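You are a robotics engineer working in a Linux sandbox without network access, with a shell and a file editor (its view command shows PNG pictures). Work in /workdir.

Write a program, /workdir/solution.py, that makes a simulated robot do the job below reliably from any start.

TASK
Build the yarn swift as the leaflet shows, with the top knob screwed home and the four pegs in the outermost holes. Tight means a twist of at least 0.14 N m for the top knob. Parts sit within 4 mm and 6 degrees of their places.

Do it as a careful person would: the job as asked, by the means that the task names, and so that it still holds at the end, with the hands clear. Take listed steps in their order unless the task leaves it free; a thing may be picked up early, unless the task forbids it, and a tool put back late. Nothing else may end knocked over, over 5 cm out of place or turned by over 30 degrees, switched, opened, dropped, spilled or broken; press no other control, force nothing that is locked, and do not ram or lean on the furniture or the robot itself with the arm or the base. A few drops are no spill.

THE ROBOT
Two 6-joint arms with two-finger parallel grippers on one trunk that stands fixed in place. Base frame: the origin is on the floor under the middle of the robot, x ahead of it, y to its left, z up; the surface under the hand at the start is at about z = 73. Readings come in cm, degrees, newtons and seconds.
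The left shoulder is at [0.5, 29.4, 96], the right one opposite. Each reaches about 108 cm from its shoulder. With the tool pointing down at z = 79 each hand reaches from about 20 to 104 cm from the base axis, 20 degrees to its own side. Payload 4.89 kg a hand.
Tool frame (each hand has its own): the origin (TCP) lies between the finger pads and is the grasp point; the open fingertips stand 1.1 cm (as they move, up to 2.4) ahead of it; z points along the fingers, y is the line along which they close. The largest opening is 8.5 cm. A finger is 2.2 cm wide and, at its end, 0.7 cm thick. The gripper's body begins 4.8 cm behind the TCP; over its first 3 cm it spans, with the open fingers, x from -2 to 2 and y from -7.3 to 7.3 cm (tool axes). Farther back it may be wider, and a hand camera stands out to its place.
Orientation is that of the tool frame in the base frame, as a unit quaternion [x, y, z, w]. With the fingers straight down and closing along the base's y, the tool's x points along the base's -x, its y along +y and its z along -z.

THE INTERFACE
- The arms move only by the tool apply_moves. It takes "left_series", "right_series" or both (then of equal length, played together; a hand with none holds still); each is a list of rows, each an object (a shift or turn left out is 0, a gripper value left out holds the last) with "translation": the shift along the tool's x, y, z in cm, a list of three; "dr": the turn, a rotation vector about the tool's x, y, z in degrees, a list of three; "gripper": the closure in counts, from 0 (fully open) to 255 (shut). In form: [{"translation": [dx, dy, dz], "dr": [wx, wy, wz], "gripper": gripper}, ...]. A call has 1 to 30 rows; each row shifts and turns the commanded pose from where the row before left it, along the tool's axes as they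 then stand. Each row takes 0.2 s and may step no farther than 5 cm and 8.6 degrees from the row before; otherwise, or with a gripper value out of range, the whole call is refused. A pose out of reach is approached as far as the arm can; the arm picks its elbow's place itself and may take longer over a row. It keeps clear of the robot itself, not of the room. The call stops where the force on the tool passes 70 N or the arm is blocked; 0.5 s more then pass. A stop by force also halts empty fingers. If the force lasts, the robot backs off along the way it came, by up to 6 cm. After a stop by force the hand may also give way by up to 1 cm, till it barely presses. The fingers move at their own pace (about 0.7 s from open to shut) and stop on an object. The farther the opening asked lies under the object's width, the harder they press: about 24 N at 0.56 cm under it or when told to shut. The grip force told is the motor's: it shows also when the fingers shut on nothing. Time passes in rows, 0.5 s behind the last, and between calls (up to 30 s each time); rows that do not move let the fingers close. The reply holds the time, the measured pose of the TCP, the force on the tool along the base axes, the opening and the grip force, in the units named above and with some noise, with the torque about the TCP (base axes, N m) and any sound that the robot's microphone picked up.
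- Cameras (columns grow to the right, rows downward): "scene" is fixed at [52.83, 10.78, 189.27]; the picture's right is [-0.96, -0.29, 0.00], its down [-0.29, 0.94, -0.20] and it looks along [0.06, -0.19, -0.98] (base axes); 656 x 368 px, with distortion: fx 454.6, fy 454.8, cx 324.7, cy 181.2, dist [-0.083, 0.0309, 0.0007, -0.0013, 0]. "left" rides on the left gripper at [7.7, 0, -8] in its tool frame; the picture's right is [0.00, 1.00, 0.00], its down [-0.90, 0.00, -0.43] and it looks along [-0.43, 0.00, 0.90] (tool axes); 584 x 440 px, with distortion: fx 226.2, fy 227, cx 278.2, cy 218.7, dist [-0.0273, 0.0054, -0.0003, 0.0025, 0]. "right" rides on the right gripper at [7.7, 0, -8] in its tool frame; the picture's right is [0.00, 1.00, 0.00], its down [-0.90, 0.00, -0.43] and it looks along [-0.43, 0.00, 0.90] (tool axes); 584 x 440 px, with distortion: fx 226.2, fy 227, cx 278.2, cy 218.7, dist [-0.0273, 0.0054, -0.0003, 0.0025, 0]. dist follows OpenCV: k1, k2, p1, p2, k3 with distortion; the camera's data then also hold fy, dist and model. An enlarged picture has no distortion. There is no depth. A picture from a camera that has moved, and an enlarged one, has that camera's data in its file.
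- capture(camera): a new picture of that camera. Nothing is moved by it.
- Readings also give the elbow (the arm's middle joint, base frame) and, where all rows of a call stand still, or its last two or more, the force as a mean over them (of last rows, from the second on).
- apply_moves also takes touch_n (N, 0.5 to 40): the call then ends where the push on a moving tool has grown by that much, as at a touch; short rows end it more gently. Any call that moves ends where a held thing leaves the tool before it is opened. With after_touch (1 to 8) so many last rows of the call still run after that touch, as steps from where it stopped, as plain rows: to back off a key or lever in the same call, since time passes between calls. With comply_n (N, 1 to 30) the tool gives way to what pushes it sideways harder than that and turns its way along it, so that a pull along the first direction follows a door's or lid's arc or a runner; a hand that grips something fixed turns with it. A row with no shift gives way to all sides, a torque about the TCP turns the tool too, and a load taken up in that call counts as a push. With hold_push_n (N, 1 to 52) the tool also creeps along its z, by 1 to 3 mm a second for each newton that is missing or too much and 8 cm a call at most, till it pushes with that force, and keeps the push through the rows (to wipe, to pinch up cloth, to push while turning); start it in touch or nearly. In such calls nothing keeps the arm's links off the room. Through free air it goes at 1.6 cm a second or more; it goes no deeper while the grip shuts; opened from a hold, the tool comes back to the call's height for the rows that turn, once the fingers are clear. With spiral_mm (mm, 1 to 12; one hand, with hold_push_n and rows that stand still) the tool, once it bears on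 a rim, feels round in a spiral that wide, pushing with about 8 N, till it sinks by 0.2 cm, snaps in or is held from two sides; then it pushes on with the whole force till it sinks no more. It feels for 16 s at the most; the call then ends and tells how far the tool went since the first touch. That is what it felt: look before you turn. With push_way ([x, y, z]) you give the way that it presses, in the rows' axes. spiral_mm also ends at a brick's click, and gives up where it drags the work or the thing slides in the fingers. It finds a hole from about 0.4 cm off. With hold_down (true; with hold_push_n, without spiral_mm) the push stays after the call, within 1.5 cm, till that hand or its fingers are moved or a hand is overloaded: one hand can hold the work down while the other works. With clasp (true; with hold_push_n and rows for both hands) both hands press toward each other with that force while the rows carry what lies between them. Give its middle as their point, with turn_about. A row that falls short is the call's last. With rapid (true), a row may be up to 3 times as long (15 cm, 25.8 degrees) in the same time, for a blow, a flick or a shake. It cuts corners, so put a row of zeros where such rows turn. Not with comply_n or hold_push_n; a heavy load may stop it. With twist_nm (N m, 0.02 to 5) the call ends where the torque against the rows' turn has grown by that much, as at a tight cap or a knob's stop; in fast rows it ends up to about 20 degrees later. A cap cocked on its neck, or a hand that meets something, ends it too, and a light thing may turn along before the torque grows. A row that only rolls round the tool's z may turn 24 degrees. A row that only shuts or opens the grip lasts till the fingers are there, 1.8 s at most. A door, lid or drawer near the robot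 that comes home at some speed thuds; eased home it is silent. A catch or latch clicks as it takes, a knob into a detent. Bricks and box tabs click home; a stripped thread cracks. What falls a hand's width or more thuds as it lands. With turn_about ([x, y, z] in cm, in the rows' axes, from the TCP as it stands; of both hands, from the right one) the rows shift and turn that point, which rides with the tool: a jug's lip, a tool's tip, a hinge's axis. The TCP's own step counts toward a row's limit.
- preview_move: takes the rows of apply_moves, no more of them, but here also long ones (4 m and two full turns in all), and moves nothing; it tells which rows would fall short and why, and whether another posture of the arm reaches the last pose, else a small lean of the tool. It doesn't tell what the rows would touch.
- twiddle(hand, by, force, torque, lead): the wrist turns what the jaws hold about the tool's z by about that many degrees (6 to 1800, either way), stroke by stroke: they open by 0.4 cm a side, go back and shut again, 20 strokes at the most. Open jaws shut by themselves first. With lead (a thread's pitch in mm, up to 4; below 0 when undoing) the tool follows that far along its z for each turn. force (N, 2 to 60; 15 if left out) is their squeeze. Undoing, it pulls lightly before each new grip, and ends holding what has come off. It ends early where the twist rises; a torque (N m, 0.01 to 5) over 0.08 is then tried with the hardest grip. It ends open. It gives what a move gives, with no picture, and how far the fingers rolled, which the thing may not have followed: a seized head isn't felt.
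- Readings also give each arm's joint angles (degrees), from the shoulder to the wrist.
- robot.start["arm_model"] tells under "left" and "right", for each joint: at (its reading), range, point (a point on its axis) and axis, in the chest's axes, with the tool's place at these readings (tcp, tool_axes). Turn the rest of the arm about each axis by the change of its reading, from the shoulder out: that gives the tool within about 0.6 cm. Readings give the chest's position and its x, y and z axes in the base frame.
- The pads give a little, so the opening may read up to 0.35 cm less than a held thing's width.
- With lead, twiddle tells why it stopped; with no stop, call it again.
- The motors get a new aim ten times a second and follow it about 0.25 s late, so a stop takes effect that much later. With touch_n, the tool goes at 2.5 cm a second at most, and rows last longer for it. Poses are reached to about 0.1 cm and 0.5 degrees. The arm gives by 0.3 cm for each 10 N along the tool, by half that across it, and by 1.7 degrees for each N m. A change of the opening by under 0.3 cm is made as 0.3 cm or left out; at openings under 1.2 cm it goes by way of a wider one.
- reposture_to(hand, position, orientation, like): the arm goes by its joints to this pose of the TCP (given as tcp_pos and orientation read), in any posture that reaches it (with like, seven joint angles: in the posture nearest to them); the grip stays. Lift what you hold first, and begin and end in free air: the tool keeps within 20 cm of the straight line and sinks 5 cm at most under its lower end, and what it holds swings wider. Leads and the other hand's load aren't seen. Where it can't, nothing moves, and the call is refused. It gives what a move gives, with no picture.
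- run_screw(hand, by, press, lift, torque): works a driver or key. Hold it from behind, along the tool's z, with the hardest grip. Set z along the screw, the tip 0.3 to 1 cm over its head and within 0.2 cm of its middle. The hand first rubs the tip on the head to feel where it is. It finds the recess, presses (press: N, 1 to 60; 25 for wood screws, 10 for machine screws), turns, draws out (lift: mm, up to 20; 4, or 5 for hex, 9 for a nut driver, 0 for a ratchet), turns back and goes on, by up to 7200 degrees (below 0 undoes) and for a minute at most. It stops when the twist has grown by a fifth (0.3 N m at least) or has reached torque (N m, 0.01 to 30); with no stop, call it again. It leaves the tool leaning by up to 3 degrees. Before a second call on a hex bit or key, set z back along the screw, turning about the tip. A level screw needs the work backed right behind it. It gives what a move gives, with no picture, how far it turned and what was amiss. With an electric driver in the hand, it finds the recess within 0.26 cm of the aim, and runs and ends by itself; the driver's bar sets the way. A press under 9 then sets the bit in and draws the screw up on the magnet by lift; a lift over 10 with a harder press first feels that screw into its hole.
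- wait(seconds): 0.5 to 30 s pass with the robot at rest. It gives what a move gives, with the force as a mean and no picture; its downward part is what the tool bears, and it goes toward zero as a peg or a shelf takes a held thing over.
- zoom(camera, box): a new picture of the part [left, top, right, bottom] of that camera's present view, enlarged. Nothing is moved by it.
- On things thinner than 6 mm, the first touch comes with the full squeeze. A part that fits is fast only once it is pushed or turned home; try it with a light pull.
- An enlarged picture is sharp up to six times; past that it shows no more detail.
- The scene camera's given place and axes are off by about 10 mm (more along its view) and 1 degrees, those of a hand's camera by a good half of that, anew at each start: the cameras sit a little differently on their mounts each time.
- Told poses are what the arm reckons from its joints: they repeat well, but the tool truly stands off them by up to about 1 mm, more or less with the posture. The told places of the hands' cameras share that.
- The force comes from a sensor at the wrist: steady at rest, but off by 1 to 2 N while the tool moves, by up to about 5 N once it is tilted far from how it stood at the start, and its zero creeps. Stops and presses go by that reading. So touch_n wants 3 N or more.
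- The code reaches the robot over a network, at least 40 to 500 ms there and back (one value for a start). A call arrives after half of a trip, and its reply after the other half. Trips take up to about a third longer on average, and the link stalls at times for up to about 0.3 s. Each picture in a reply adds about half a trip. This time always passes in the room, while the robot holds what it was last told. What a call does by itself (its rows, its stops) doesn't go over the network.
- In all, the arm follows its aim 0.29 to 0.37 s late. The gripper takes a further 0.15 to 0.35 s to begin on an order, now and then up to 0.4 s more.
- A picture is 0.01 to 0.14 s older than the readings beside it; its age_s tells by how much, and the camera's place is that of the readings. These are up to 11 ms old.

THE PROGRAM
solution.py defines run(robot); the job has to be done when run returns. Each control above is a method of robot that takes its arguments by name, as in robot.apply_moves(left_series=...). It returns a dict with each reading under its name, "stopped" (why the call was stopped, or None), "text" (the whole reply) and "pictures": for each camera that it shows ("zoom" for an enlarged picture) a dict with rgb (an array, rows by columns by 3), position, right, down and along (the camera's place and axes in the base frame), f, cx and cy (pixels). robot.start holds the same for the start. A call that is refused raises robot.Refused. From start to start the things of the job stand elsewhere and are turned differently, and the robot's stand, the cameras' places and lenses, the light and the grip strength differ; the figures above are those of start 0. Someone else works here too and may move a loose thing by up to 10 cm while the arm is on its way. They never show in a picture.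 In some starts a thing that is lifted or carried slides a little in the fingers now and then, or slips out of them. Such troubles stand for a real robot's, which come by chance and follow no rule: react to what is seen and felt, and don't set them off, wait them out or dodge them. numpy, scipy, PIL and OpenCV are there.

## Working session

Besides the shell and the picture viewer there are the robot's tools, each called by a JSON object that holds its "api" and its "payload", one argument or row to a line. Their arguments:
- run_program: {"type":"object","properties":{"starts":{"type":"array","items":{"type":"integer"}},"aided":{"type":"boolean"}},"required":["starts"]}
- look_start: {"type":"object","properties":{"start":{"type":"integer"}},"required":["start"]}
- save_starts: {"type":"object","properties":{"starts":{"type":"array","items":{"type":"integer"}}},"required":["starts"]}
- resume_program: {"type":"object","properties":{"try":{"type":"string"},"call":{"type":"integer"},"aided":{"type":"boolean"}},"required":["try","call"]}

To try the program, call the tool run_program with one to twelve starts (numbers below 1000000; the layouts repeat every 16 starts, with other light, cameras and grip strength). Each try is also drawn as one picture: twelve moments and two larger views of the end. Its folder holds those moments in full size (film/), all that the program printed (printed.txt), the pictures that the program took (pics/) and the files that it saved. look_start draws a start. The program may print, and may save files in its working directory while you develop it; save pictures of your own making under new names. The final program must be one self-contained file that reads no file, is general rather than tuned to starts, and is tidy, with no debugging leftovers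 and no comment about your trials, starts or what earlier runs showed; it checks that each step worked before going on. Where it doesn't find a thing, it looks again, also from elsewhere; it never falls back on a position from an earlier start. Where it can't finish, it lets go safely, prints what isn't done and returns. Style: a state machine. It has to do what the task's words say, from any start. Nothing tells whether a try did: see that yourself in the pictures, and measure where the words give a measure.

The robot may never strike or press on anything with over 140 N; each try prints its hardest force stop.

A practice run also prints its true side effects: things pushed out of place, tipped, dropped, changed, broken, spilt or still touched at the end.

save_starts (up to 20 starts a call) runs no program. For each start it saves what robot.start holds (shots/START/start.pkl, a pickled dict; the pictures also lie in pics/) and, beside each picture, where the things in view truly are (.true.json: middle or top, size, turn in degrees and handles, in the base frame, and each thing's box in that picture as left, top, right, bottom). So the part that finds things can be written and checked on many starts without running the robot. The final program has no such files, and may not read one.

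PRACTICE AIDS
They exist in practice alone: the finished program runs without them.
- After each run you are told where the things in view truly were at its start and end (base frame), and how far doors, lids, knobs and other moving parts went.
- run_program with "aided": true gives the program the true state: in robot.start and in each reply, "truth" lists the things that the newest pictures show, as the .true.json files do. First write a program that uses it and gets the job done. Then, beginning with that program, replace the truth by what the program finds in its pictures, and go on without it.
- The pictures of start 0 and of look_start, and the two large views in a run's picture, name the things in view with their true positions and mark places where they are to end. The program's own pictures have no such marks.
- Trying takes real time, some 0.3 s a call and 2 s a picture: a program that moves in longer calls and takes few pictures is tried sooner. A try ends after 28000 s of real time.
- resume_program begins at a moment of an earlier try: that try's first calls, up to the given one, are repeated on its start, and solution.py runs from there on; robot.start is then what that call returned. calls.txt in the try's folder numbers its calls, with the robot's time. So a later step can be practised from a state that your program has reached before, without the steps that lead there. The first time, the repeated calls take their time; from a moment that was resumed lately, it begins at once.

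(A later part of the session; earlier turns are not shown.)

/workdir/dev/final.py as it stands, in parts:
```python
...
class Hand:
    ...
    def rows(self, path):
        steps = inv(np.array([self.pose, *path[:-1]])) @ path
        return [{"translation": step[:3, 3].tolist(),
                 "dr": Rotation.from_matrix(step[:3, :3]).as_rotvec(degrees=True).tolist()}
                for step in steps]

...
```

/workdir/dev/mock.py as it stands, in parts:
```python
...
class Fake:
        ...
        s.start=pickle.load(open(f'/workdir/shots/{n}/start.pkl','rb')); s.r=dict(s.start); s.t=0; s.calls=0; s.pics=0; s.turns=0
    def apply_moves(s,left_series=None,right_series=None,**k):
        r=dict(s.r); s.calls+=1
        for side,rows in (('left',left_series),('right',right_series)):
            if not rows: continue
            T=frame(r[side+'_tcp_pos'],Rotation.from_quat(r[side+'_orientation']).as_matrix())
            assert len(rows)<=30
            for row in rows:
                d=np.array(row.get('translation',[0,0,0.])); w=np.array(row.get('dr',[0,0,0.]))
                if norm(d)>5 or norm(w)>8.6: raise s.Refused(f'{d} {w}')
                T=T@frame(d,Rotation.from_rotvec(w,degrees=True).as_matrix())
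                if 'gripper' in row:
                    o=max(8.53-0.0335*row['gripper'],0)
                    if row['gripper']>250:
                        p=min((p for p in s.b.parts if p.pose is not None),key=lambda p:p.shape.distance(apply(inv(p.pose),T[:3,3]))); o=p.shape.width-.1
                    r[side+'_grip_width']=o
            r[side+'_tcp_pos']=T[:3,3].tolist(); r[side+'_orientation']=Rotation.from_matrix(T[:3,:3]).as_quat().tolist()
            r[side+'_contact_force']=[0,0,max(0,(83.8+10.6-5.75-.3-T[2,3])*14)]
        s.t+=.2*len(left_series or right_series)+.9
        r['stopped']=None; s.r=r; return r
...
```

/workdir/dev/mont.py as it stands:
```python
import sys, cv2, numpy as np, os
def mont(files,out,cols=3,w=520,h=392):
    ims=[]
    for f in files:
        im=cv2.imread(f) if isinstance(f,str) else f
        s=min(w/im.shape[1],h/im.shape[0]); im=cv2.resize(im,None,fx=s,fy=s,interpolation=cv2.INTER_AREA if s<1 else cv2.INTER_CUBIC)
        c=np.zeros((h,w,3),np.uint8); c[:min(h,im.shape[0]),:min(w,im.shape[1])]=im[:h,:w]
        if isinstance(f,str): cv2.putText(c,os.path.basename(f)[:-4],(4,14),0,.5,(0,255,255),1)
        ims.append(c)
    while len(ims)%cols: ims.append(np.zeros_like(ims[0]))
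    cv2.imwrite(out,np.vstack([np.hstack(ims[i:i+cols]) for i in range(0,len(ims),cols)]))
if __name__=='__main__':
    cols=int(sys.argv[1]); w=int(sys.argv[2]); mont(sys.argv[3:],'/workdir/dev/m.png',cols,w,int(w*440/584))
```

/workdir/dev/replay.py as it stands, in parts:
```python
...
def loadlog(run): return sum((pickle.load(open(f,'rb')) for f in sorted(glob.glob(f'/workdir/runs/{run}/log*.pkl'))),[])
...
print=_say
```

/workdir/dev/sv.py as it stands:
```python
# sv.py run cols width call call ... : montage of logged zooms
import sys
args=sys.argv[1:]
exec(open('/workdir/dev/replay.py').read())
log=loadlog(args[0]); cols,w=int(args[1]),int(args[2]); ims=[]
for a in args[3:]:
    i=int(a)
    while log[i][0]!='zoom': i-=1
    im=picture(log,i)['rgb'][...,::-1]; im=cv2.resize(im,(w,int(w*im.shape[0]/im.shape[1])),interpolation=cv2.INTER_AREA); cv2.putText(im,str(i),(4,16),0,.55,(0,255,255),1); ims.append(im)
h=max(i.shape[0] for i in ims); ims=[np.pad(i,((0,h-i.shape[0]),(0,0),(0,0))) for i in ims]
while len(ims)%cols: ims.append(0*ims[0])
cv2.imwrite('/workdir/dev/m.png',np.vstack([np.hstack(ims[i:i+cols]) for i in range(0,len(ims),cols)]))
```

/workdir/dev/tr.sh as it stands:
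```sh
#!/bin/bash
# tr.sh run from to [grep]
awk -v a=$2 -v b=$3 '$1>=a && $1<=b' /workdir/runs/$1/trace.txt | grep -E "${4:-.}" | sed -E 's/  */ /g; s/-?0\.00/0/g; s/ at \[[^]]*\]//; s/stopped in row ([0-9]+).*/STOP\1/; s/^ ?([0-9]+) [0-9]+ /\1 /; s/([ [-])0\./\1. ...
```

```bash
cd /workdir && awk '$1>=565 && $1<=632' runs/018_start114/trace.txt | cut -c1-170 | head -40; python dev/sv.py 018_start114 3 480 556 564 589 602 626 629 && cat dev/replay.py | head -40
```

```text
 572  1146   refit peg in q0.80 at [93.13 21.95 84.83] y171 l1.6 E[0.03 -0.05 -0.07] tl1
 577  1154    apply l z90.48 F[-0.5, 0.8, 0.6] w3.71 
 582  1161   took peg in left ang [164.95 -8.26 -0.51] w1.95
 589  1173  ! refit: the peg in the lower arm is not where it was
 589  1173  ! take: the peg in the lower arm is not where it was
 589  1173  ! press: the peg in the lower arm is not where it was
 589  1173 > Setback in press: the peg in the lower arm is not where it was.
 591  1177 RECOVER peg in the lower arm -> CHOOSE
 603  1235   ident yarn peg q0.74 at [54.14 18.49 84.97] y-33 l0.7 E[-0.06 -0.01 -0.03] tl1; left 0
 603  1235 SEARCH peg in the lower arm -> CHOOSE
 607  1241   refit peg in q0.80 at [54.14 18.53 85.00] y-44 l0.6 E[-0.06 0.03 -0.00] tl1
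 614  1252   refit peg in q0.81 at [54.13 18.53 85.00] y-43 l0.7 E[-0.07 0.03 0.00] tl1
 619  1260    apply l z90.65 F[-0.5, 0.3, 0.9] w3.71 
 624  1267   took peg in left ang [164.83 0.26 -0.20] w1.95
 627  1269   hold peg in q0.72 at [54.71 18.52 87.92] y165 l10.1 E[0.01 0.02 -1.08] tl6 in [-1.60 0.15 12.45]
 627  1269 PICK peg in the lower arm -> PLACE
 630  1272   hold peg in q0.68 at [54.92 18.54 88.32] y170 l8.4 E[0.02 0.04 -1.18] tl5 in [-3.39 0.20 12.12]
 630  1272  ! refit: the lower arm is not where it was
 630  1272  ! place: the lower arm is not where it was
 630  1272 > Setback in place: the lower arm is not where it was.
 630  1272 RECOVER peg in the lower arm -> CHOOSE
import sys,glob,pickle,os
exec(open('/workdir/dev/vt.py').read())
for f in sorted(glob.glob('/workdir/src/[d-g]_*.py'))+['/workdir/dev/hook.py']: exec(compile(open(f).read(),f,'exec'))
class EndOfLog(Exception): pass
def unpack(r):
    r=dict(r)
    if r.get('pictures'): r['pictures']={k:dict(p,rgb=cv2.imdecode(p['rgb'],1)) for k,p in r['pictures'].items()}
    return r
def loadlog(run): return sum((pickle.load(open(f,'rb')) for f in sorted(glob.glob(f'/workdir/runs/{run}/log*.pkl'))),[])
class Replay:
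    class Refused(Exception): pass
    def __init__(s,run,first=0,last=None):
        global RESUME
        s.log=loadlog(run)[:last and last+1]; s.i=0; s.start=unpack(s.log[0][2]); RESUME=pickle.dumps(s.log[0][1]) if s.log[0][0]=='resume' else None
        if first:
            S=pickle.load(open(f'/workdir/runs/{run}/snaps.pkl','rb')); s.i=max(k for k in S if k<=first); RESUME=S[s.i]
    def __getattr__(s,name):
        def call(**k):
            s.i+=1
            while s.i<len(s.log) and s.log[s.i][0]!=name: s.i+=1
            if s.i>=len(s.log): raise EndOfLog()
            return unpack(s.log[s.i][2])
        return call
def picture(log,i): return list(unpack(log[i][2])['pictures'].values())[0]
def pview(p,mount=np.eye(4),blockers=()):
    v=View(p,mount,blockers); v.rgb=p['rgb']; return v
print=_say
```

View /workdir/dev/m.png

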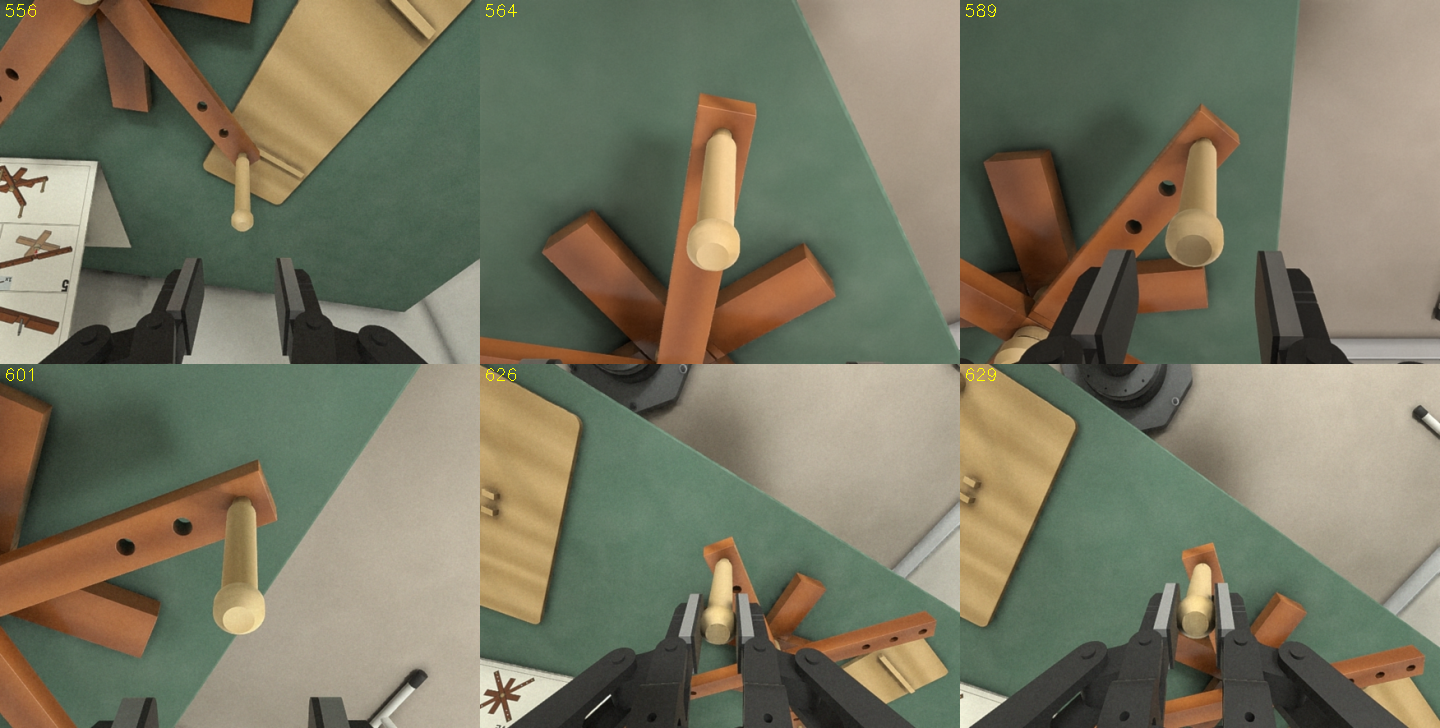

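```bash
cd /workdir && for r in 112 113 114 116 117 119 120 122 124 125 126 127; do echo "== $r: $(grep DROP runs/018_start$r/trace.txt | awk '{printf "%s:%s%s ", $1,$4,($4=="peg"?"":"")}')"; done; dev/tr.sh 018_start125 690 880 "stick|apply|hold|refit|Setback|took|DROP" | head -70
```

```text
== 112: 147:cross 339:upper 
== 113: 178:cross 290:lower 516:peg 634:peg 
== 114: 
== 116: 205:spacer 374:upper 
== 117: 159:cross 
== 119: 125:cross 203:spacer 508:peg 632:peg 906:peg 
== 120: 303:washer 415:upper 
== 122: 202:spacer 240:washer 
== 124: 219:spacer 303:washer 618:peg 747:peg 
== 125: 337:upper 
== 126: 156:cross 233:spacer 302:washer 396:upper 
== 127: 169:spacer 302:lower 377:upper 
693 refit lower q0.71 y-87 l0.5 E[-.01 0 -.03] tl0 dy0.4
700 refit lower q0.73 y-87 l1.0 E[-.03 -.03 .01] tl0 dy0.3
704 refit peg in q0.70 y5 l0.2 E[-.02 -.03 .17] tl0
707 apply l z88.97 F[.6, .9, -.4] w3.72 
710 refit peg in q0.70 y-7 l0.1 E[-.01 -.01 .19] tl0
715 apply l z85.53 F[.9, .7, -.1] w3.72 
717 took peg in left ang [150.09 -10.08 -.08] w1.95
720 hold peg in q0.70 y150 l0.4 E[.02 .08 .12] tl0 in [1.81 0 11.23]
723 hold peg in q0.79 y132 l0.2 E[-.03 .13 .22] tl1 in [1.83 .03 11.11]
723 refit upper q0.83 y-177 l0.4 E[.05 0 .01] tl0 dy-89.9
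726 hold peg in q0.81 y132 l0.1 E[-.03 .07 .18] tl1 in [1.83 .01 11.15]
726 refit upper q0.85 y-177 l0.5 E[.06 -.02 .01] tl0 dy-90.0
729 hold peg in q0.80 y132 l0.1 E[-.03 .07 .18] tl1 in [1.84 0 11.15]
729 refit upper q0.84 y-177 l0.6 E[.06 -.02 .01] tl0 dy-90.0
732 hold peg in q0.80 y132 l0.1 E[-.03 .07 .17] tl1 in [1.84 0 11.16]
732 refit upper q0.83 y-177 l0.7 E[.06 -.03 .01] tl0 dy90.0
735 hold peg in q0.81 y132 l0.1 E[-.02 .07 .17] tl1 in [1.84 0 11.16]
735 refit upper q0.83 y-177 l0.5 E[.06 -.03 .01] tl0 dy-90.0
738 hold peg in q0.81 y132 l0.1 E[-.03 .07 .17] tl1 in [1.84 .01 11.16]
738 refit upper q0.83 y-177 l0.7 E[.07 -.02 .01] tl0 dy90.0
741 hold peg in q0.80 y132 l0.1 E[-.03 .07 .17] tl1 in [1.83 0 11.15]
741 refit upper q0.83 y-177 l0.5 E[.06 -.03 .01] tl0 dy-90.0
744 hold peg in q0.81 y132 l0.1 E[-.03 .07 .17] tl1 in [1.83 .01 11.16]
744 refit upper q0.83 y-177 l0.6 E[.07 -.03 .01] tl0 dy-90.0
746 apply l z92.51 F[.5, .1, -.5] w1.95 
749 refit upper q0.83 y-177 l0.5 E[.04 -.02 .01] tl0 dy-89.9
749 hold peg in q0.81 y132 l0.1 E[-.05 .07 .20] tl1 in [1.83 -.01 11.11]
749 stick False tip [-3.88 15.49 3.44]
750 > Setback in place: the peg in the upper arm did not go home.
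753 hold peg in q0.81 y132 l0.1 E[-.08 .09 .27] tl1 in [1.81 -.02 11.14]
753 refit upper q0.85 y-177 l0.5 E[.04 -.02 .01] tl0 dy-89.9
756 hold peg in q0.82 y132 l0.1 E[.01 .09 .28] tl1 in [1.80 -.02 11.13]
756 refit upper q0.83 y-177 l0.6 E[.04 -.02 .01] tl0 dy-89.9
759 hold peg in q0.81 y132 l0.1 E[.01 .09 .27] tl1 in [1.81 -.02 11.14]
759 refit upper q0.84 y-177 l0.5 E[.04 -.02 .01] tl0 dy-89.9
762 hold peg in q0.82 y132 l0.1 E[-.09 .09 .28] tl1 in [1.81 -.02 11.13]
762 refit upper q0.84 y-177 l0.4 E[.04 -.02 .01] tl0 dy-89.9
765 hold peg in q0.81 y132 l0.1 E[-.08 .09 .27] tl1 in [1.81 -.02 11.14]
765 refit upper q0.84 y-177 l0.5 E[.04 -.02 .01] tl0 dy-89.9
768 hold peg in q0.82 y132 l0.1 E[-.09 .09 .28] tl1 in [1.80 -.02 11.14]
768 refit upper q0.84 y-177 l0.5 E[.04 -.02 .01] tl0 dy-89.9
771 hold peg in q0.81 y132 l0.2 E[-.10 .10 .29] tl1 in [1.81 -.02 11.13]
771 refit upper q0.84 y-177 l0.5 E[.04 -.02 .01] tl0 dy-89.9
774 hold peg in q0.81 y132 l0.1 E[-.08 .09 .27] tl1 in [1.81 -.02 11.14]
774 refit upper q0.84 y-177 l0.4 E[.04 -.02 .01] tl0 dy-89.9
776 apply l z92.52 F[.9, 1.0, -.6] w1.95 
779 refit upper q0.85 y-177 l0.5 E[.07 -.02 .01] tl0 dy-89.9
779 hold peg in q0.80 y132 l0.1 E[-.08 .11 .28] tl1 in [1.83 .02 11.14]
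779 stick False tip [-3.82 15.55 3.42]
780 > Setback in place: the peg in the upper arm did not go home.
783 hold peg in q0.82 y132 l0.1 E[-.10 .07 .22] tl1 in [1.81 -.03 11.13]
783 refit upper q0.84 y-177 l0.4 E[.03 -.04 .01] tl0 dy-89.9
786 hold peg in q0.81 y132 l0.1 E[-.09 .07 .21] tl1 in [1.81 -.03 11.14]
786 refit upper q0.84 y-177 l0.5 E[.03 -.04 .01] tl0 dy-89.9
789 hold peg in q0.80 y132 l0.1 E[-.10 .07 .22] tl1 in [1.81 -.03 11.13]
789 refit upper q0.84 y-177 l0.5 E[.03 -.04 .01] tl0 dy-89.9
792 hold peg in q0.81 y132 l0.1 E[-.09 .07 .21] tl1 in [1.81 -.03 11.15]
792 refit upper q0.84 y-177 l0.5 E[.04 -.04 .01] tl0 dy-89.9
795 hold peg in q0.81 y132 l0.1 E[-.10 .07 .22] tl1 in [1.81 -.03 11.14]
795 refit upper q0.84 y-177 l0.4 E[.03 -.04 .01] tl0 dy-89.9
798 hold peg in q0.81 y132 l0.1 E[-.10 .08 .22] tl1 in [1.81 -.03 11.13]
798 refit upper q0.84 y-177 l0.5 E[.03 -.04 .01] tl0 dy-89.9
801 hold peg in q0.81 y132 l0.1 E[-.09 .07 .21] tl1 in [1.81 -.03 11.14]
801 refit upper q0.84 y-177 l0.6 E[.04 -.04 .01] tl0 dy-89.9
804 hold peg in q0.81 y132 l0.1 E[-.09 .07 .21] tl1 in [1.81 -.03 11.14]
804 refit upper q0.84 y-177 l0.4 E[.02 -.04 .01] tl0 dy-89.9
806 apply l z92.58 F[.8, 1.0, -.2] w1.95 
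809 refit upper q0.84 y-177 l0.5 E[.05 -.05 .01] tl0 dy-89.9
809 hold peg in q0.82 y132 l0.1 E[-.07 .07 .23] tl1 in [1.80 -.04 11.16]
809 stick False tip [-3.83 15.54 3.47]
```

```bash
cd /workdir && cat > dev/t25.py <<'E'
import sys
args=sys.argv[1:]
exec(open('/workdir/dev/replay.py').read())
log=loadlog(args[0])
for i in map(int,args[1:]):
    n,k,r=log[i]
    rows=k.get('left_series') or k.get('right_series') or []
    print(i,n,len(rows),np.round(np.sum([x.get('translation',[0,0,0]) for x in rows],0),1) if rows else '',r.get('text','')[:900].replace('\n',' | '))
E
python dev/t25.py 018_start125 721 724 727; python - <<'E'
import re
for l in open('/workdir/runs/018_start125/trace.txt'):
    if 715<=int(l.split()[0])<=730: print(l.rstrip()[:150])
E
```

```text
721 apply_moves 24 [ 40.8  24.5 -11.6] t: 1514.6 | left_tcp_pos: [28.16, 36.49, 92.63] | left_orientation: [0.403, 0.912, -0.033, 0.074] | left_contact_force: [1.2, 0.5, -0.9] | left_torque: [-0.08, 0.13, -0.03] | left_grip_width: 1.95 | left_gripper_force: 30.8 | left_joint angles: [-35.3, -54.4, 0.0, 150.9, 97.7, 80.7, -83.0] | left_elbow: [-21.8, 21.39, 120.69] | left hand out of reach, approached as far as the arm can: row 15 (row 15: the arm would meet the robot's body; short by 1.4 cm and 1.0 degrees) | right_tcp_pos: [34.15, -57.98, 107.9] | right_orientation: [-0.001, 1.0, 0.001, 0.0] | right_contact_force: [-1.2, -1.6, -1.7] | right_torque: [0.25, -0.17, 0.01] | right_grip_width: 3.41 | right_gripper_force: 0.1 | right_joint angles: [-54.1, -27.6, 0.0, 119.9, 92.2, 90.0, -54.2] | right_elbow: [-4.99, -25.7, 133.7] | left joints allow a turn about the tool's z of: [90.0, -40.0] | chest position: [0.02, 0.01, 96.01] | chest axes: [[1.0, 0.0, -0.0001], [0.0, 
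724 apply_moves 19 [14.2  6.9 -3.5] t: 1516.5 | left_tcp_pos: [28.14, 36.64, 92.63] | left_orientation: [0.403, 0.912, -0.032, 0.075] | left_contact_force: [1.0, 0.1, -0.6] | left_torque: [-0.01, 0.1, -0.03] | left_grip_width: 1.95 | left_gripper_force: 30.8 | left_joint angles: [-35.8, -54.4, 0.0, 150.9, 97.6, 80.7, -83.4] | left_elbow: [-21.6, 21.2, 120.72] | left hand out of reach, approached as far as the arm can: row 1 (row 1: the arm would meet the robot's body; short by 0.8 cm and 0.0 degrees) | right_tcp_pos: [34.11, -57.97, 107.91] | right_orientation: [-0.001, 1.0, 0.001, 0.0] | right_contact_force: [-0.9, -1.1, -1.8] | right_torque: [0.19, -0.13, 0.01] | right_grip_width: 3.41 | right_gripper_force: 0.0 | right_joint angles: [-54.1, -27.6, 0.0, 119.9, 92.2, 90.0, -54.2] | right_elbow: [-4.99, -25.58, 133.7] | left joints allow a turn about the tool's z of: [0.0, 0.0] | chest position: [-0.01, 0.02, 96.01] | chest axes: [[1.0, 0.0, 0.0001], [0.0, 1.0, 
727 apply_moves 19 [14.1  6.8 -3.4] t: 1518.4 | left_tcp_pos: [28.15, 36.64, 92.63] | left_orientation: [0.403, 0.912, -0.032, 0.075] | left_contact_force: [1.0, 0.3, -0.7] | left_torque: [-0.04, 0.1, -0.02] | left_grip_width: 1.95 | left_gripper_force: 30.5 | left_joint angles: [-35.8, -54.4, 0.0, 150.9, 97.6, 80.8, -83.4] | left_elbow: [-21.6, 21.2, 120.72] | left hand out of reach, approached as far as the arm can: row 1 (row 1: the arm would meet the robot's body; short by 0.9 cm and 0.0 degrees) | right_tcp_pos: [34.12, -57.97, 107.91] | right_orientation: [-0.001, 1.0, 0.001, 0.0] | right_contact_force: [-0.8, -1.4, -1.5] | right_torque: [0.24, -0.1, 0.01] | right_grip_width: 3.41 | right_gripper_force: 0.1 | right_joint angles: [-54.1, -27.6, 0.0, 119.9, 92.2, 90.0, -54.2] | right_elbow: [-4.99, -25.58, 133.7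] | left joints allow a turn about the tool's z of: [0.0, 0.0] | chest position: [0.0, 0.02, 96.01] | chest axes: [[1.0, 0.0, 0.0], [0.0, 1.0, 0.0], 
 715  1504    apply l z85.53 F[0.9, 0.7, -0.1] w3.72
 717  1508   took peg in left ang [150.09 -10.08 -0.08] w1.95
 720  1510   hold peg in q0.70 at [38.12 4.88 83.92] y150 l0.4 E[0.02 0.08 0.12] tl0 in [1.81 0.00 11.23]
 720  1510 PICK peg in the upper arm -> PLACE
 723  1515   hold peg in q0.79 at [28.17 36.53 87.12] y132 l0.2 E[-0.03 0.13 0.22] tl1 in [1.83 0.03 11.11]
 723  1515   refit upper  q0.83 at [42.95 53.00 78.71] y-177 l0.4 E[0.05 -0.00 0.01] tl0 dy-89.9
 726  1516   hold peg in q0.81 at [28.17 36.67 87.08] y132 l0.1 E[-0.03 0.07 0.18] tl1 in [1.83 0.01 11.15]
 726  1516   refit upper  q0.85 at [42.96 52.98 78.71] y-177 l0.5 E[0.06 -0.02 0.01] tl0 dy-90.0
 729  1518   hold peg in q0.80 at [28.17 36.67 87.08] y132 l0.1 E[-0.03 0.07 0.18] tl1 in [1.84 0.00 11.15]
 729  1518   refit upper  q0.84 at [42.96 52.98 78.71] y-177 l0.6 E[0.06 -0.02 0.01] tl0 dy-90.0
```

```bash
cd /workdir && grep -E "stick|Setback|DROP|SET_ASIDE|took" runs/018_start119/trace.txt | awk '$1>740' | cut -c1-150
```

```text
 794  1640   took peg in left ang [-135.25 28.15 -0.33] w1.48
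 812  1657   stick False tip [-0.01 -0.01 1.84]
 813  1659 > Setback in place: the peg in the upper arm did not go home.
 835  1677   stick False tip [0.11 0.20 1.79]
 836  1680 > Setback in place: the peg in the upper arm did not go home.
 851  1691   stick False tip [0.20 0.20 1.74]
 852  1694 > Setback in place: the peg in the upper arm did not go home.
 872  1711   stick True tip [-0.13 -0.02 1.60]
 903  1760   took peg in right ang [165.30 0.01 -0.11] w1.96
 906  1762   DROP peg in the upper arm at [44.33 -42.93 78.14]
 915  1778 > Setback in check: the peg in the upper arm is not on the swift.
 947  1864   took peg in right ang [162.25 28.10 0.17] w1.48
 965  1881   stick False tip [0.07 -0.09 1.64]
 966  1884 > Setback in place: the peg in the upper arm did not go home.
 988  1900   stick False tip [0.05 0.02 1.62]
 989  1902 > Setback in place: the peg in the upper arm did not go home.
1004  1914   stick False tip [-0.01 -0.11 1.63]
1005  1916 > Setback in place: the peg in the upper arm did not go home.
1024  1932   stick True tip [-0.01 -0.11 1.60]
1063  2008   took peg in left ang [164.82 -0.25 1.01] w1.92
1071  2021   took peg in right ang [179.97 3.67 -1.03] w1.96
```

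```bash
cd /workdir && awk '($1>=800 && $1<=880)||($1>=960 && $1<=1035)' runs/018_start119/trace.txt | grep -B4 -A0 -E "stick|offset" | cut -c1-150 | sed -E 's/  */ /g'; grep -h "stick" runs/01[78]_*/trace.txt | awk '{print $4, $NF}' | tr -d ']' | sort | awk '{a[$1]=a[$1]" "$2} END{for(k in a) print k, a[k]}'
```

```text
 808 1652 refit upper q0.83 at [71.60 -7.05 78.69] y76 l0.1 E[0.00 0.05 -0.01] tl0 dy-89.9
 809 1655 apply l z82.62 F[0.5, -2.0, 2.0] w1.48 stopped in row 9 (left hand): the force 
 812 1657 refit upper q0.77 at [71.61 -7.06 78.70] y76 l0.1 E[0.01 0.04 -0.00] tl0 dy90.0
 812 1657 hold peg in q0.70 at [76.32 11.85 85.56] y-164 l0.2 E[0.42 0.15 0.06] tl1 in [2.12 0.03 4.20]
 812 1657 stick False tip [-0.01 -0.01 1.84]
--
 830 1671 refit upper q0.61 at [71.67 -7.23 78.66] y76 l0.6 E[0.07 -0.13 -0.04] tl0 dy-89.7
 832 1675 apply l z82.47 F[0.1, 0.0, 0.4] w1.48 stopped in row 9 (left hand): the force 
 835 1677 refit upper q0.60 at [71.68 -7.30 78.64] y76 l0.7 E[0.08 -0.20 -0.06] tl0 dy-89.8
 835 1677 hold peg in q0.71 at [76.20 11.72 85.49] y121 l0.9 E[0.30 -0.58 0.09] tl0 in [2.14 -0.01 4.14]
 835 1677 stick False tip [0.11 0.20 1.79]
--
 847 1686 refit upper q0.60 at [71.66 -7.25 78.65] y76 l0.6 E[0.06 -0.15 -0.05] tl0 dy-89.8
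 848 1689 apply l z82.52 F[-0.2, -0.3, -0.4] w1.48 stopped in row 10 (left hand): the force
 851 1691 refit upper q0.57 at [71.67 -7.29 78.66] y76 l0.7 E[0.07 -0.09 -0.04] tl0 dy-89.8
 851 1691 hold peg in q0.67 at [76.21 11.84 85.47] y121 l0.7 E[0.31 -0.56 0.07] tl1 in [2.16 0.02 4.06]
 851 1691 stick False tip [0.20 0.20 1.74]
--
 866 1702 refit upper q0.67 at [71.62 -7.31 78.68] y76 l0.2 E[0.02 -0.11 -0.02] tl0 dy-89.9
 868 1707 apply l z82.16 F[-0.4, -0.5, 0.1] w1.48 stopped in row 10 (left hand): the force
 871 1709 refit upper q0.63 at [71.80 -7.49 78.44] y76 l5.3 E[0.20 -0.29 -0.26] tl0 dy-89.6
 871 1709 hold peg in q0.69 at [76.33 11.49 85.32] y121 l1.9 E[0.23 -0.41 0.12] tl1 in [2.32 0.00 4.28]
 872 1711 stick True tip [-0.13 -0.02 1.60]
 874 1714 PLACE peg in the upper arm -> CHECK
 880 1722 refit upper q0.61 at [71.63 -7.12 78.73] y77 l2.4 E[0.03 -0.02 0.03] tl178 dy-0.3
 880 1722 offset peg in [0.02 -0.02 1.31] l1.0 y0.0 at [76.12 12.21 84.36] y121 l3.0 E[0.02 0.01 0.06] tl3
--
 961 1876 refit upper q0.81 at [71.81 -7.14 78.72] y77 l1.9 E[0.21 -0.04 0.02] tl178 dy-0.1
 962 1879 apply r z85.16 F[0.7, 0.9, 2.2] w1.48 stopped in row 13 (right hand): the forc
 965 1881 refit upper q0.80 at [71.80 -7.15 78.72] y77 l0.6 E[0.20 -0.05 0.02] tl0 dy-89.1
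 965 1881 hold peg in q0.77 at [67.52 -26.14 85.59] y167 l0.6 E[0.12 -0.04 -0.01] tl4 in [4.41 -0.09 5.33]
 965 1881 stick False tip [0.07 -0.09 1.64]
--
 983 1893 refit upper q0.81 at [71.79 -7.14 78.72] y77 l0.6 E[0.19 -0.04 0.02] tl0 dy-89.0
 985 1898 apply r z85.17 F[0.7, 0.8, 2.3] w1.48 stopped in row 10 (right hand): the forc
 988 1900 refit upper q0.79 at [71.81 -7.09 78.72] y77 l0.7 E[0.21 0.01 0.02] tl0 dy89.9
 988 1900 hold peg in q0.76 at [67.41 -26.07 85.64] y167 l0.5 E[0.11 -0.07 0.04] tl4 in [4.40 0.02 5.32]
 988 1900 stick False tip [0.05 0.02 1.62]
--
1000 1908 refit upper q0.81 at [71.75 -7.08 78.72] y77 l0.6 E[0.15 0.02 0.02] tl0 dy-89.9
1001 1912 apply r z85.11 F[0.8, 0.9, 2.3] w1.48 stopped in row 11 (right hand): the forc
1004 1914 refit upper q0.80 at [71.77 -7.11 78.72] y77 l0.5 E[0.17 -0.01 0.02] tl0 dy-90.0
1004 1914 hold peg in q0.77 at [67.46 -26.15 85.54] y167 l0.4 E[0.06 -0.05 0.04] tl3 in [4.42 -0.05 5.30]
1004 1914 stick False tip [-0.01 -0.11 1.63]
--
1019 1924 refit upper q0.81 at [71.79 -7.09 78.72] y77 l1.9 E[0.19 0.01 0.02] tl0 dy89.9
1020 1928 apply r z85.10 F[0.8, 1.2, 2.2] w1.48 stopped in row 13 (right hand): the forc
1023 1930 refit upper q0.79 at [71.68 -7.08 78.72] y77 l0.6 E[0.08 0.02 0.02] tl0 dy-90.0
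1023 1930 hold peg in q0.75 at [67.46 -26.12 85.52] y167 l0.6 E[0.06 -0.02 0.02] tl3 in [4.46 -0.04 5.30]
1024 1932 stick True tip [-0.01 -0.11 1.60]
1026 1935 PLACE peg in the upper arm -> CHECK
1032 1942 refit upper q0.74 at [71.70 -7.02 78.72] y76 l0.3 E[0.10 0.08 0.02] tl0 dy89.4
1032 1942 offset peg in [0.04 -0.01 1.50] l3.2 y0.0 at [67.35 -26.04 85.17] y174 l3.0 E[0.05 0.06 0.07] tl3
True  1.08 1.08 1.08 1.14 1.15 1.16 1.16 1.16 1.18 1.19 1.20 1.22 1.23 1.24 1.26 1.27 1.30 1.30 1.30 1.31 1.31 1.33 1.35 1.36 1.37 1.37 1.37 1.38 1.39 1.40 1.41 1.42 1.43 1.45 1.47 1.49 1.49 1.51 1.51 1.52 1.55 1.55 1.56 1.56 1.57 1.58 1.60 1.60 1.67
False  1.62 1.63 1.64 1.74 1.77 1.79 1.84 1.92 1.98 2.03 3.42 3.44 3.44 3.47 3.50
```

```bash
cd /workdir && for r in 112 116 117 124; do echo "== $r"; D=$(grep DROP runs/018_start$r/trace.txt | tail -1 | awk '{print $1}'); awk -v d=$D '$1>=d' runs/018_start$r/trace.txt | sed -E 's/  */ /g' | cut -c1-130 | head -14; done; ls runs/018_start112/film; python dev/mont.py 2 720 $(for r in 112 116 117 124; do ls runs/018_start$r/film/* | tail -1; done)
```

```text
== 112
 339 760 hold upper q0.81 at [99.12 15.82 79.41] y131 l2.3 E[-0.08 0.12 -0.09] tl179 dy0.1 in [3.51 0.07 4.48]
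 339 760 PICK upper arm -> PLACE
 339 760 DROP upper arm at [99.15 15.84 78.51]
 341 768 ! place: the upper arm slipped out of the fingers
 341 768 > Setback in place: the upper arm slipped out of the fingers.
 341 768 RECOVER upper arm -> CHOOSE
 368 882 ident swift arm q0.40 at [73.39 -0.89 77.22] y123 l9.3 E[1.39 -2.09 -1.48] tl0 dy0.6; left 1
 418 1144 ident swift arm q0.37 at [81.75 15.03 75.36] y85 l3.5 E[0.55 -0.97 -0.44] tl90 dy-0.0; left 1
 424 1157 ! search: the upper arm was not found
 424 1157 > Setback in search: the upper arm was not found.
 424 1157 RECOVER upper arm -> CHOOSE
 511 1619 ident swift arm q0.39 at [81.51 26.42 75.88] y85 l3.6 E[0.31 10.42 0.08] tl90 dy0.0; left 1
 515 1627 ident swift arm q0.36 at [80.64 16.10 76.42] y85 l3.7 E[-0.56 0.10 0.62] tl90 dy-0.1; left 1
 519 1649 ident swift arm q0.38 at [81.63 27.89 75.80] y85 l3.1 E[0.43 11.89 0.00] tl90 dy0.2; left 1
== 116
 374 769 hold upper q0.81 at [98.52 29.41 79.40] y141 l1.0 E[-0.08 0.01 -0.10] tl180 dy-0.5 in [4.10 0.05 3.56]
 374 769 PICK upper arm -> PLACE
 374 769 DROP upper arm at [98.52 29.40 78.50]
 376 776 ! place: the upper arm slipped out of the fingers
 376 776 > Setback in place: the upper arm slipped out of the fingers.
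 376 776 RECOVER upper arm -> CHOOSE
 386 800 ident swift arm q0.45 at [93.36 19.70 74.93] y103 l2.7 E[-0.04 -0.00 0.03] tl3 dy-0.3; left 1
 390 808 ident swift arm q0.45 at [93.35 19.73 74.93] y103 l2.6 E[-0.05 0.03 0.03] tl3 dy-0.3; left 1
 394 815 ident swift arm q0.42 at [94.89 12.81 74.62] y103 l2.4 E[1.49 -6.89 -0.28] tl3 dy-0.4; left 1
 398 822 ident swift arm q0.42 at [94.05 16.56 74.80] y103 l2.3 E[0.65 -3.14 -0.10] tl3 dy-0.4; left 1
 402 830 ident swift arm q0.41 at [92.55 23.28 75.12] y103 l2.4 E[-0.85 3.58 0.22] tl3 dy-0.4; left 1
 406 854 ident swift arm q0.45 at [93.36 19.70 74.93] y-77 l2.7 E[-0.04 -0.00 0.03] tl3 dy-0.3; left 1
 410 861 ident swift arm q0.45 at [93.34 19.76 74.93] y-77 l2.6 E[-0.06 0.06 0.03] tl3 dy-0.4; left 1
 414 868 ident swift arm q0.45 at [93.35 19.72 74.93] y-77 l2.7 E[-0.05 0.02 0.03] tl3 dy-0.3; left 1
== 117
 159 338 hold cross q0.84 at [50.52 -5.58 78.88] y129 l0.9 E[0.02 0.02 -0.02] tl1 dy0.1 in [4.42 -0.02 2.88]
 159 338 PICK cross foot -> PLACE
 159 338 DROP cross foot at [50.54 -5.56 77.78]
 161 346 > Just over its place, the cross foot slipped out of the fingers.
 162 347 PLACE cross foot -> CHECK
 168 353 ! refit: the foot is not where it was
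 168 353 ! offset: the foot is not where it was
 168 353 ! check: the foot is not where it was
 168 353 > Setback in check: the foot is not where it was.
 168 353 RECOVER cross foot -> CHOOSE
 178 376 ident swift foot q0.56 at [61.58 9.32 76.85] y132 l0.3 E[-0.02 -0.08 0.05] tl0 dy-0.0; left 0
 178 376 SEARCH foot -> CHOOSE
 186 391 refit foot q0.60 at [61.57 9.33 76.80] y132 l0.0 E[-0.03 -0.07 -0.00] tl0 dy-0.1
 189 400 apply l z79.34 F[0.3, -0.3, 0.6] w5.68 
== 124
 747 1604 hold peg in q0.67 at [36.08 -8.60 83.95] y135 l0.3 E[0.08 -0.00 0.15] tl0 in [-0.01 -0.04 11.41]
 747 1604 PICK peg in the upper arm -> PLACE
 747 1604 DROP peg in the upper arm at [36.10 -8.58 78.20]
 749 1610 ! place: the peg in the upper arm slipped out of the fingers
 749 1610 > Setback in place: the peg in the upper arm slipped out of the fingers.
 749 1610 RECOVER peg in the upper arm -> CHOOSE
 760 1665 ident yarn peg q0.57 at [49.27 -2.59 74.51] y144 l94.9 E[0.07 0.01 0.01] tl95; left 0
 760 1665 SEARCH peg in the upper arm -> CHOOSE
 765 1681 refit peg in q0.70 at [49.30 -2.58 74.59] y-63 l95.0 E[0.10 0.02 0.09] tl95
 768 1694 apply l z79.44 F[2.0, -2.6, -3.2] w3.67 
 773 1699 refit peg in q0.69 at [49.34 -2.61 74.52] y-88 l95.0 E[0.14 -0.01 0.02] tl95
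 778 1708 apply l z76.31 F[1.7, -2.1, -2.7] w3.67 stopped in row 8 (left hand): the force 
 780 1711 took peg in left ang [-140.83 35.28 0.18] w1.48
 783 1714 hold peg in q0.66 at [49.29 -2.62 78.82] y48 l91.1 E[0.19 0.08 0.42] tl96 in [2.32 -0.04 3.52]
00_0s.png
01_64s.png
02_123s.png
03_224s.png
04_351s.png
05_548s.png
06_809s.png
07_1033s.png
08_1315s.png
09_1742s.png
10_2155s.png
11_2591s.png
```

View /workdir/dev/m.png

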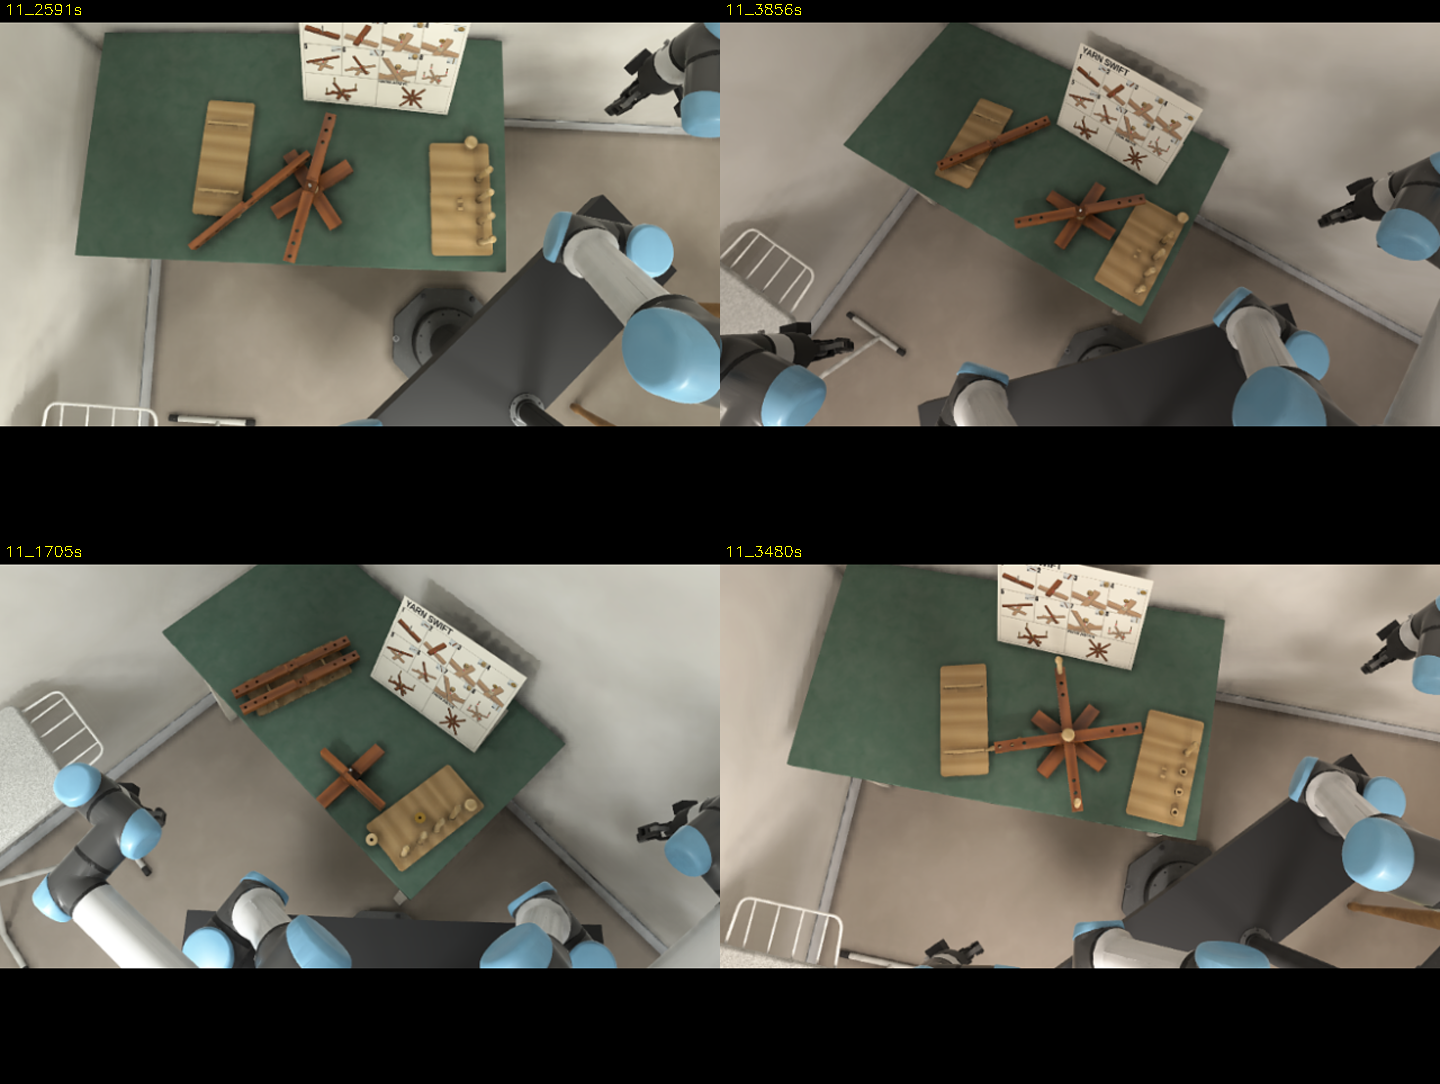

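```bash
cd /workdir && show(){ awk -v a=$2 -v b=$3 '$1>=a && $1<=b' runs/018_start$1/trace.txt | grep -vE "^ *[0-9]+ +[0-9]+ +(!|RECOVER)" | sed -E 's/  */ /g; s/stopped in row.*/STOP/' | cut -c1-125; }; echo == 117; show 117 159 260 | head -32; echo == 126; show 126 396 470 | head -36;
```

```text
== 117
 159 338 hold cross q0.84 at [50.52 -5.58 78.88] y129 l0.9 E[0.02 0.02 -0.02] tl1 dy0.1 in [4.42 -0.02 2.88]
 159 338 PICK cross foot -> PLACE
 159 338 DROP cross foot at [50.54 -5.56 77.78]
 161 346 > Just over its place, the cross foot slipped out of the fingers.
 162 347 PLACE cross foot -> CHECK
 168 353 > Setback in check: the foot is not where it was.
 178 376 ident swift foot q0.56 at [61.58 9.32 76.85] y132 l0.3 E[-0.02 -0.08 0.05] tl0 dy-0.0; left 0
 178 376 SEARCH foot -> CHOOSE
 186 391 refit foot q0.60 at [61.57 9.33 76.80] y132 l0.0 E[-0.03 -0.07 -0.00] tl0 dy-0.1
 189 400 apply l z79.34 F[0.3, -0.3, 0.6] w5.68 
 192 403 refit foot q0.55 at [61.57 9.33 76.79] y132 l0.0 E[-0.03 -0.07 -0.01] tl0 dy-0.1
 197 411 apply l z75.79 F[0.6, 0.2, 0.0] w5.68 
 202 418 took foot left ang [131.91 -20.21 0.07] w4.00
 204 422 apply l z76.04 F[0.1, -0.1, -2.1] w4.00 
 205 424 apply l z75.72 F[0.0, -0.3, -1.9] w4.00 
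 211 434 refit foot q0.51 at [57.60 13.33 76.83] y137 l0.0 E[0.00 0.03 0.03] tl0 dy-0.3
 211 434 > The foot stands ready.
 211 434 SITE foot -> CHOOSE
 216 448 > Setback in pick: the cross foot is not where it was.
 227 477 ident cross foot q0.40 at [54.97 12.04 74.95] y52 l5.9 E[-0.73 -1.06 -1.95] tl59 dy-0.1; left 1
 231 484 ident cross foot q0.38 at [55.80 13.11 75.05] y52 l5.7 E[0.10 0.01 -1.85] tl59 dy-0.2; left 1
 235 505 ident cross foot q0.38 at [55.80 13.11 75.05] y52 l5.7 E[0.10 0.01 -1.85] tl59 dy-0.2; left 1
 239 512 ident cross foot q0.37 at [53.10 9.66 74.73] y-128 l5.6 E[-2.60 -3.44 -2.17] tl59 dy-0.1; left 1
 253 540 ident cross foot q0.40 at [55.98 13.16 75.23] y52 l11.0 E[0.28 0.06 -1.67] tl59 dy-0.2; left 1
 257 546 ident cross foot q0.40 at [55.96 13.13 75.23] y52 l11.0 E[0.26 0.03 -1.67] tl59 dy-0.2; left 1
== 126
 396 794 apply l z80.67 F[2.8, -0.4, 8.2] w2.99 
 396 794 DROP upper arm at [70.44 -1.10 78.24]
 398 800 > Setback in place: the upper arm slipped out of the fingers.
 426 950 ident swift arm q0.40 at [70.70 2.02 78.93] y91 l6.6 E[0.10 2.92 0.23] tl0 dy-87.5; left 1
 430 956 ident swift arm q0.38 at [70.73 3.70 79.07] y91 l8.9 E[0.13 4.60 0.37] tl0 dy-87.3; left 1
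 441 1012 ident swift arm q0.57 at [70.36 -13.29 78.62] y-91 l0.9 E[-0.24 -12.39 -0.08] tl0 dy-89.0; left 0
 441 1012 SEARCH upper arm -> CHOOSE
 446 1026 refit upper q0.46 at [70.36 -7.90 78.72] y-91 l1.7 E[-0.24 -7.00 0.02] tl0 dy-88.6
 449 1035 apply l z83.84 F[0.5, 0.1, 0.7] w4.44 
 451 1037 refit upper q0.47 at [70.33 -7.84 78.79] y-91 l2.0 E[-0.27 -6.94 0.09] tl0 dy-88.5
 456 1045 apply l z80.46 F[-0.5, -0.3, 0.0] w4.44 
 461 1053 took upper left ang [89.36 -0.31 -1.78] w2.99
 464 1056 hold upper q0.61 at [70.20 -7.93 82.60] y-90 l2.3 E[-0.20 -7.03 0.10] tl178 dy0.8 in [4.33 -0.06 2.67]
 464 1056 PICK upper arm -> PLACE
 467 1058 hold upper q0.54 at [70.48 -1.15 84.38] y-92 l0.2 E[-0.02 -0.25 5.68] tl0 dy88.7 in [4.22 -0.08 2.78]
 467 1058 refit lower q0.60 at [70.20 -0.85 78.67] y-0 l1.6 E[-0.30 0.05 -0.03] tl0 dy0.7
 470 1062 hold upper q0.56 at [70.15 -0.61 84.55] y-90 l0.4 E[-0.35 0.29 5.85] tl0 dy-89.1 in [4.37 -0.08 2.67]
 470 1062 refit lower q0.62 at [70.28 -0.86 78.66] y-0 l0.7 E[-0.22 0.04 -0.04] tl0 dy0.7
```

```bash
cd /workdir && show(){ awk -v a=$2 -v b=$3 '$1>=a && $1<=b' runs/018_start$1/trace.txt | grep -vE "^ *[0-9]+ +[0-9]+ +(!|RECOVER)" | sed -E 's/  */ /g; s/stopped in row.*/STOP/' | cut -c1-125; }; echo == 127; show 127 377 460 | head -28; echo == 124; show 124 783 900 | grep -v "refit up" | head -30
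```

```text
== 127
 377 817 hold upper q0.81 at [92.74 17.84 79.44] y123 l0.3 E[-0.06 0.04 -0.06] tl180 dy-0.3 in [4.41 -0.01 2.58]
 377 817 PICK upper arm -> PLACE
 377 817 DROP upper arm at [92.73 17.84 78.54]
 379 826 > Just over its place, the upper arm slipped out of the fingers.
 380 828 PLACE upper arm -> CHECK
 386 835 refit lower q0.75 at [63.39 -7.82 78.67] y-171 l0.2 E[-0.01 -0.02 -0.03] tl0 dy-0.7
 386 835 offset upper [0.01 -0.01 -0.01] l0.0 y-90.0 at [63.39 -7.81 78.67] y9 l0.2 E[-0.01 -0.01 -0.03] tl0 dy-0.7
 386 835 > Setback in check: the upper arm is not in its place.
 391 852 refit upper q0.69 at [63.49 -7.77 78.61] y10 l1.2 E[0.09 0.03 -0.09] tl0 dy-0.4
 394 860 apply r z83.85 F[-0.1, 0.7, 0.0] w4.51 
 396 861 refit upper q0.67 at [63.51 -7.80 78.67] y9 l2.3 E[0.11 -0.00 -0.03] tl0 dy-0.5
 401 870 apply r z80.36 F[0.2, 0.8, -0.3] w4.51 
 406 878 took upper right ang [-170.35 -0.23 -2.74] w3.00
 409 881 hold upper q0.55 at [63.28 -7.85 82.78] y10 l2.7 E[-0.12 -0.05 0.08] tl1 dy-0.4 in [4.63 0.01 2.50]
 409 881 PICK upper arm -> PLACE
 412 887 hold upper q0.59 at [63.44 -7.87 84.47] y99 l0.9 E[0.14 -0.27 -0.03] tl1 dy0.2 in [4.70 -0.02 2.54]
 412 887 > Setback in place: the lower arm is not where it was.
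 416 901 > Setback in search: the lower arm is not where it was.
 420 910 > Setback in search: the lower arm is not where it was.
 422 916 apply r z77.79 F[0.3, 1.2, 0.2] w3.00 STOP
 424 920 SET_ASIDE foot -> CHOOSE
 429 932 > Setback in search: the lower arm is not where it was.
 433 942 > Setback in search: the lower arm is not where it was.
 437 951 > Setback in search: the lower arm is not where it was.
 438 958 > Not done: foot, upper arm, knob, peg in the lower arm, peg in the lower arm, peg in the upper arm, peg in the uppe
 438 958 FINISH foot -> DONE
 438 958 > t 958 calls 439 cpu 113
== 124
 783 1714 hold peg in q0.66 at [49.29 -2.62 78.82] y48 l91.1 E[0.19 0.08 0.42] tl96 in [2.32 -0.04 3.52]
 783 1714 PICK peg in the upper arm -> PLACE
 786 1720 hold peg in q0.76 at [76.26 25.93 88.59] y167 l1.3 E[0.36 -0.07 0.09] tl4 in [2.04 -0.02 4.03]
 789 1723 hold peg in q0.71 at [75.62 26.19 88.35] y167 l3.1 E[0.42 -0.11 0.15] tl3 in [2.18 0.00 3.78]
 792 1725 hold peg in q0.72 at [75.60 26.19 88.40] y167 l0.9 E[0.40 -0.11 0.20] tl0 in [2.20 -0.04 3.72]
 794 1725 hold peg in q0.74 at [75.61 26.18 88.40] y167 l1.7 E[0.41 -0.12 0.20] tl0 in [2.06 -0.04 3.95]
 797 1728 hold peg in q0.71 at [75.54 26.21 86.08] y167 l2.8 E[0.44 -0.09 0.18] tl2 in [2.23 0.03 3.66]
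 800 1730 hold peg in q0.75 at [75.69 26.17 86.10] y167 l4.2 E[0.49 -0.13 0.10] tl1 in [1.97 -0.04 4.12]
 803 1733 hold peg in q0.75 at [75.46 26.18 86.11] y167 l0.1 E[0.36 -0.12 0.11] tl3 in [2.02 0.00 4.05]
 805 1738 apply l z82.64 F[-1.5, -1.4, 2.9] w1.48 STOP
 808 1739 hold peg in q0.72 at [75.85 26.12 85.56] y167 l4.0 E[0.65 -0.18 0.16] tl3 in [2.04 -0.02 3.93]
 808 1739 stick False tip [0.01 0.08 1.77]
 809 1742 > Setback in place: the peg in the upper arm did not go home.
 812 1746 hold peg in q0.74 at [75.38 26.44 88.39] y107 l1.2 E[0.08 -0.36 0.09] tl1 in [2.16 -0.02 3.80]
 815 1748 hold peg in q0.72 at [75.59 25.85 88.36] y107 l1.4 E[0.09 -0.55 0.16] tl0 in [2.13 -0.01 3.86]
 817 1748 hold peg in q0.75 at [75.56 25.98 88.34] y107 l2.0 E[0.06 -0.42 0.14] tl0 in [2.05 -0.01 4.05]
 820 1752 hold peg in q0.73 at [75.45 26.14 85.98] y106 l0.6 E[0.05 -0.36 0.08] tl2 in [2.03 -0.04 4.03]
 821 1756 apply l z82.51 F[0.7, -5.5, -1.0] w1.48 STOP
 824 1757 hold peg in q0.74 at [75.42 26.14 85.32] y106 l0.3 E[0.02 -0.36 0.12] tl2 in [2.09 -0.01 3.99]
 825 1760 stick True tip [0.07 -0.08 1.67]
 827 1764 PLACE peg in the upper arm -> CHECK
 833 1771 > Setback in check: the peg in the upper arm is not on the swift.
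 879 2025 ident yarn peg q0.54 at [50.98 18.48 80.07] y-11 l7.9 E[1.98 0.58 -3.63] tl0; left 1
 883 2033 ident yarn peg q0.49 at [42.94 -16.59 80.42] y3 l6.2 E[-0.96 1.01 0.72] tl0; left 1
 887 2041 ident yarn peg q0.45 at [50.41 18.36 81.45] y-18 l6.2 E[1.41 0.46 -2.25] tl0; left 1
 891 2078 ident yarn peg q0.45 at [50.41 18.36 81.45] y-18 l6.2 E[1.41 0.46 -2.25] tl0; left 1
```

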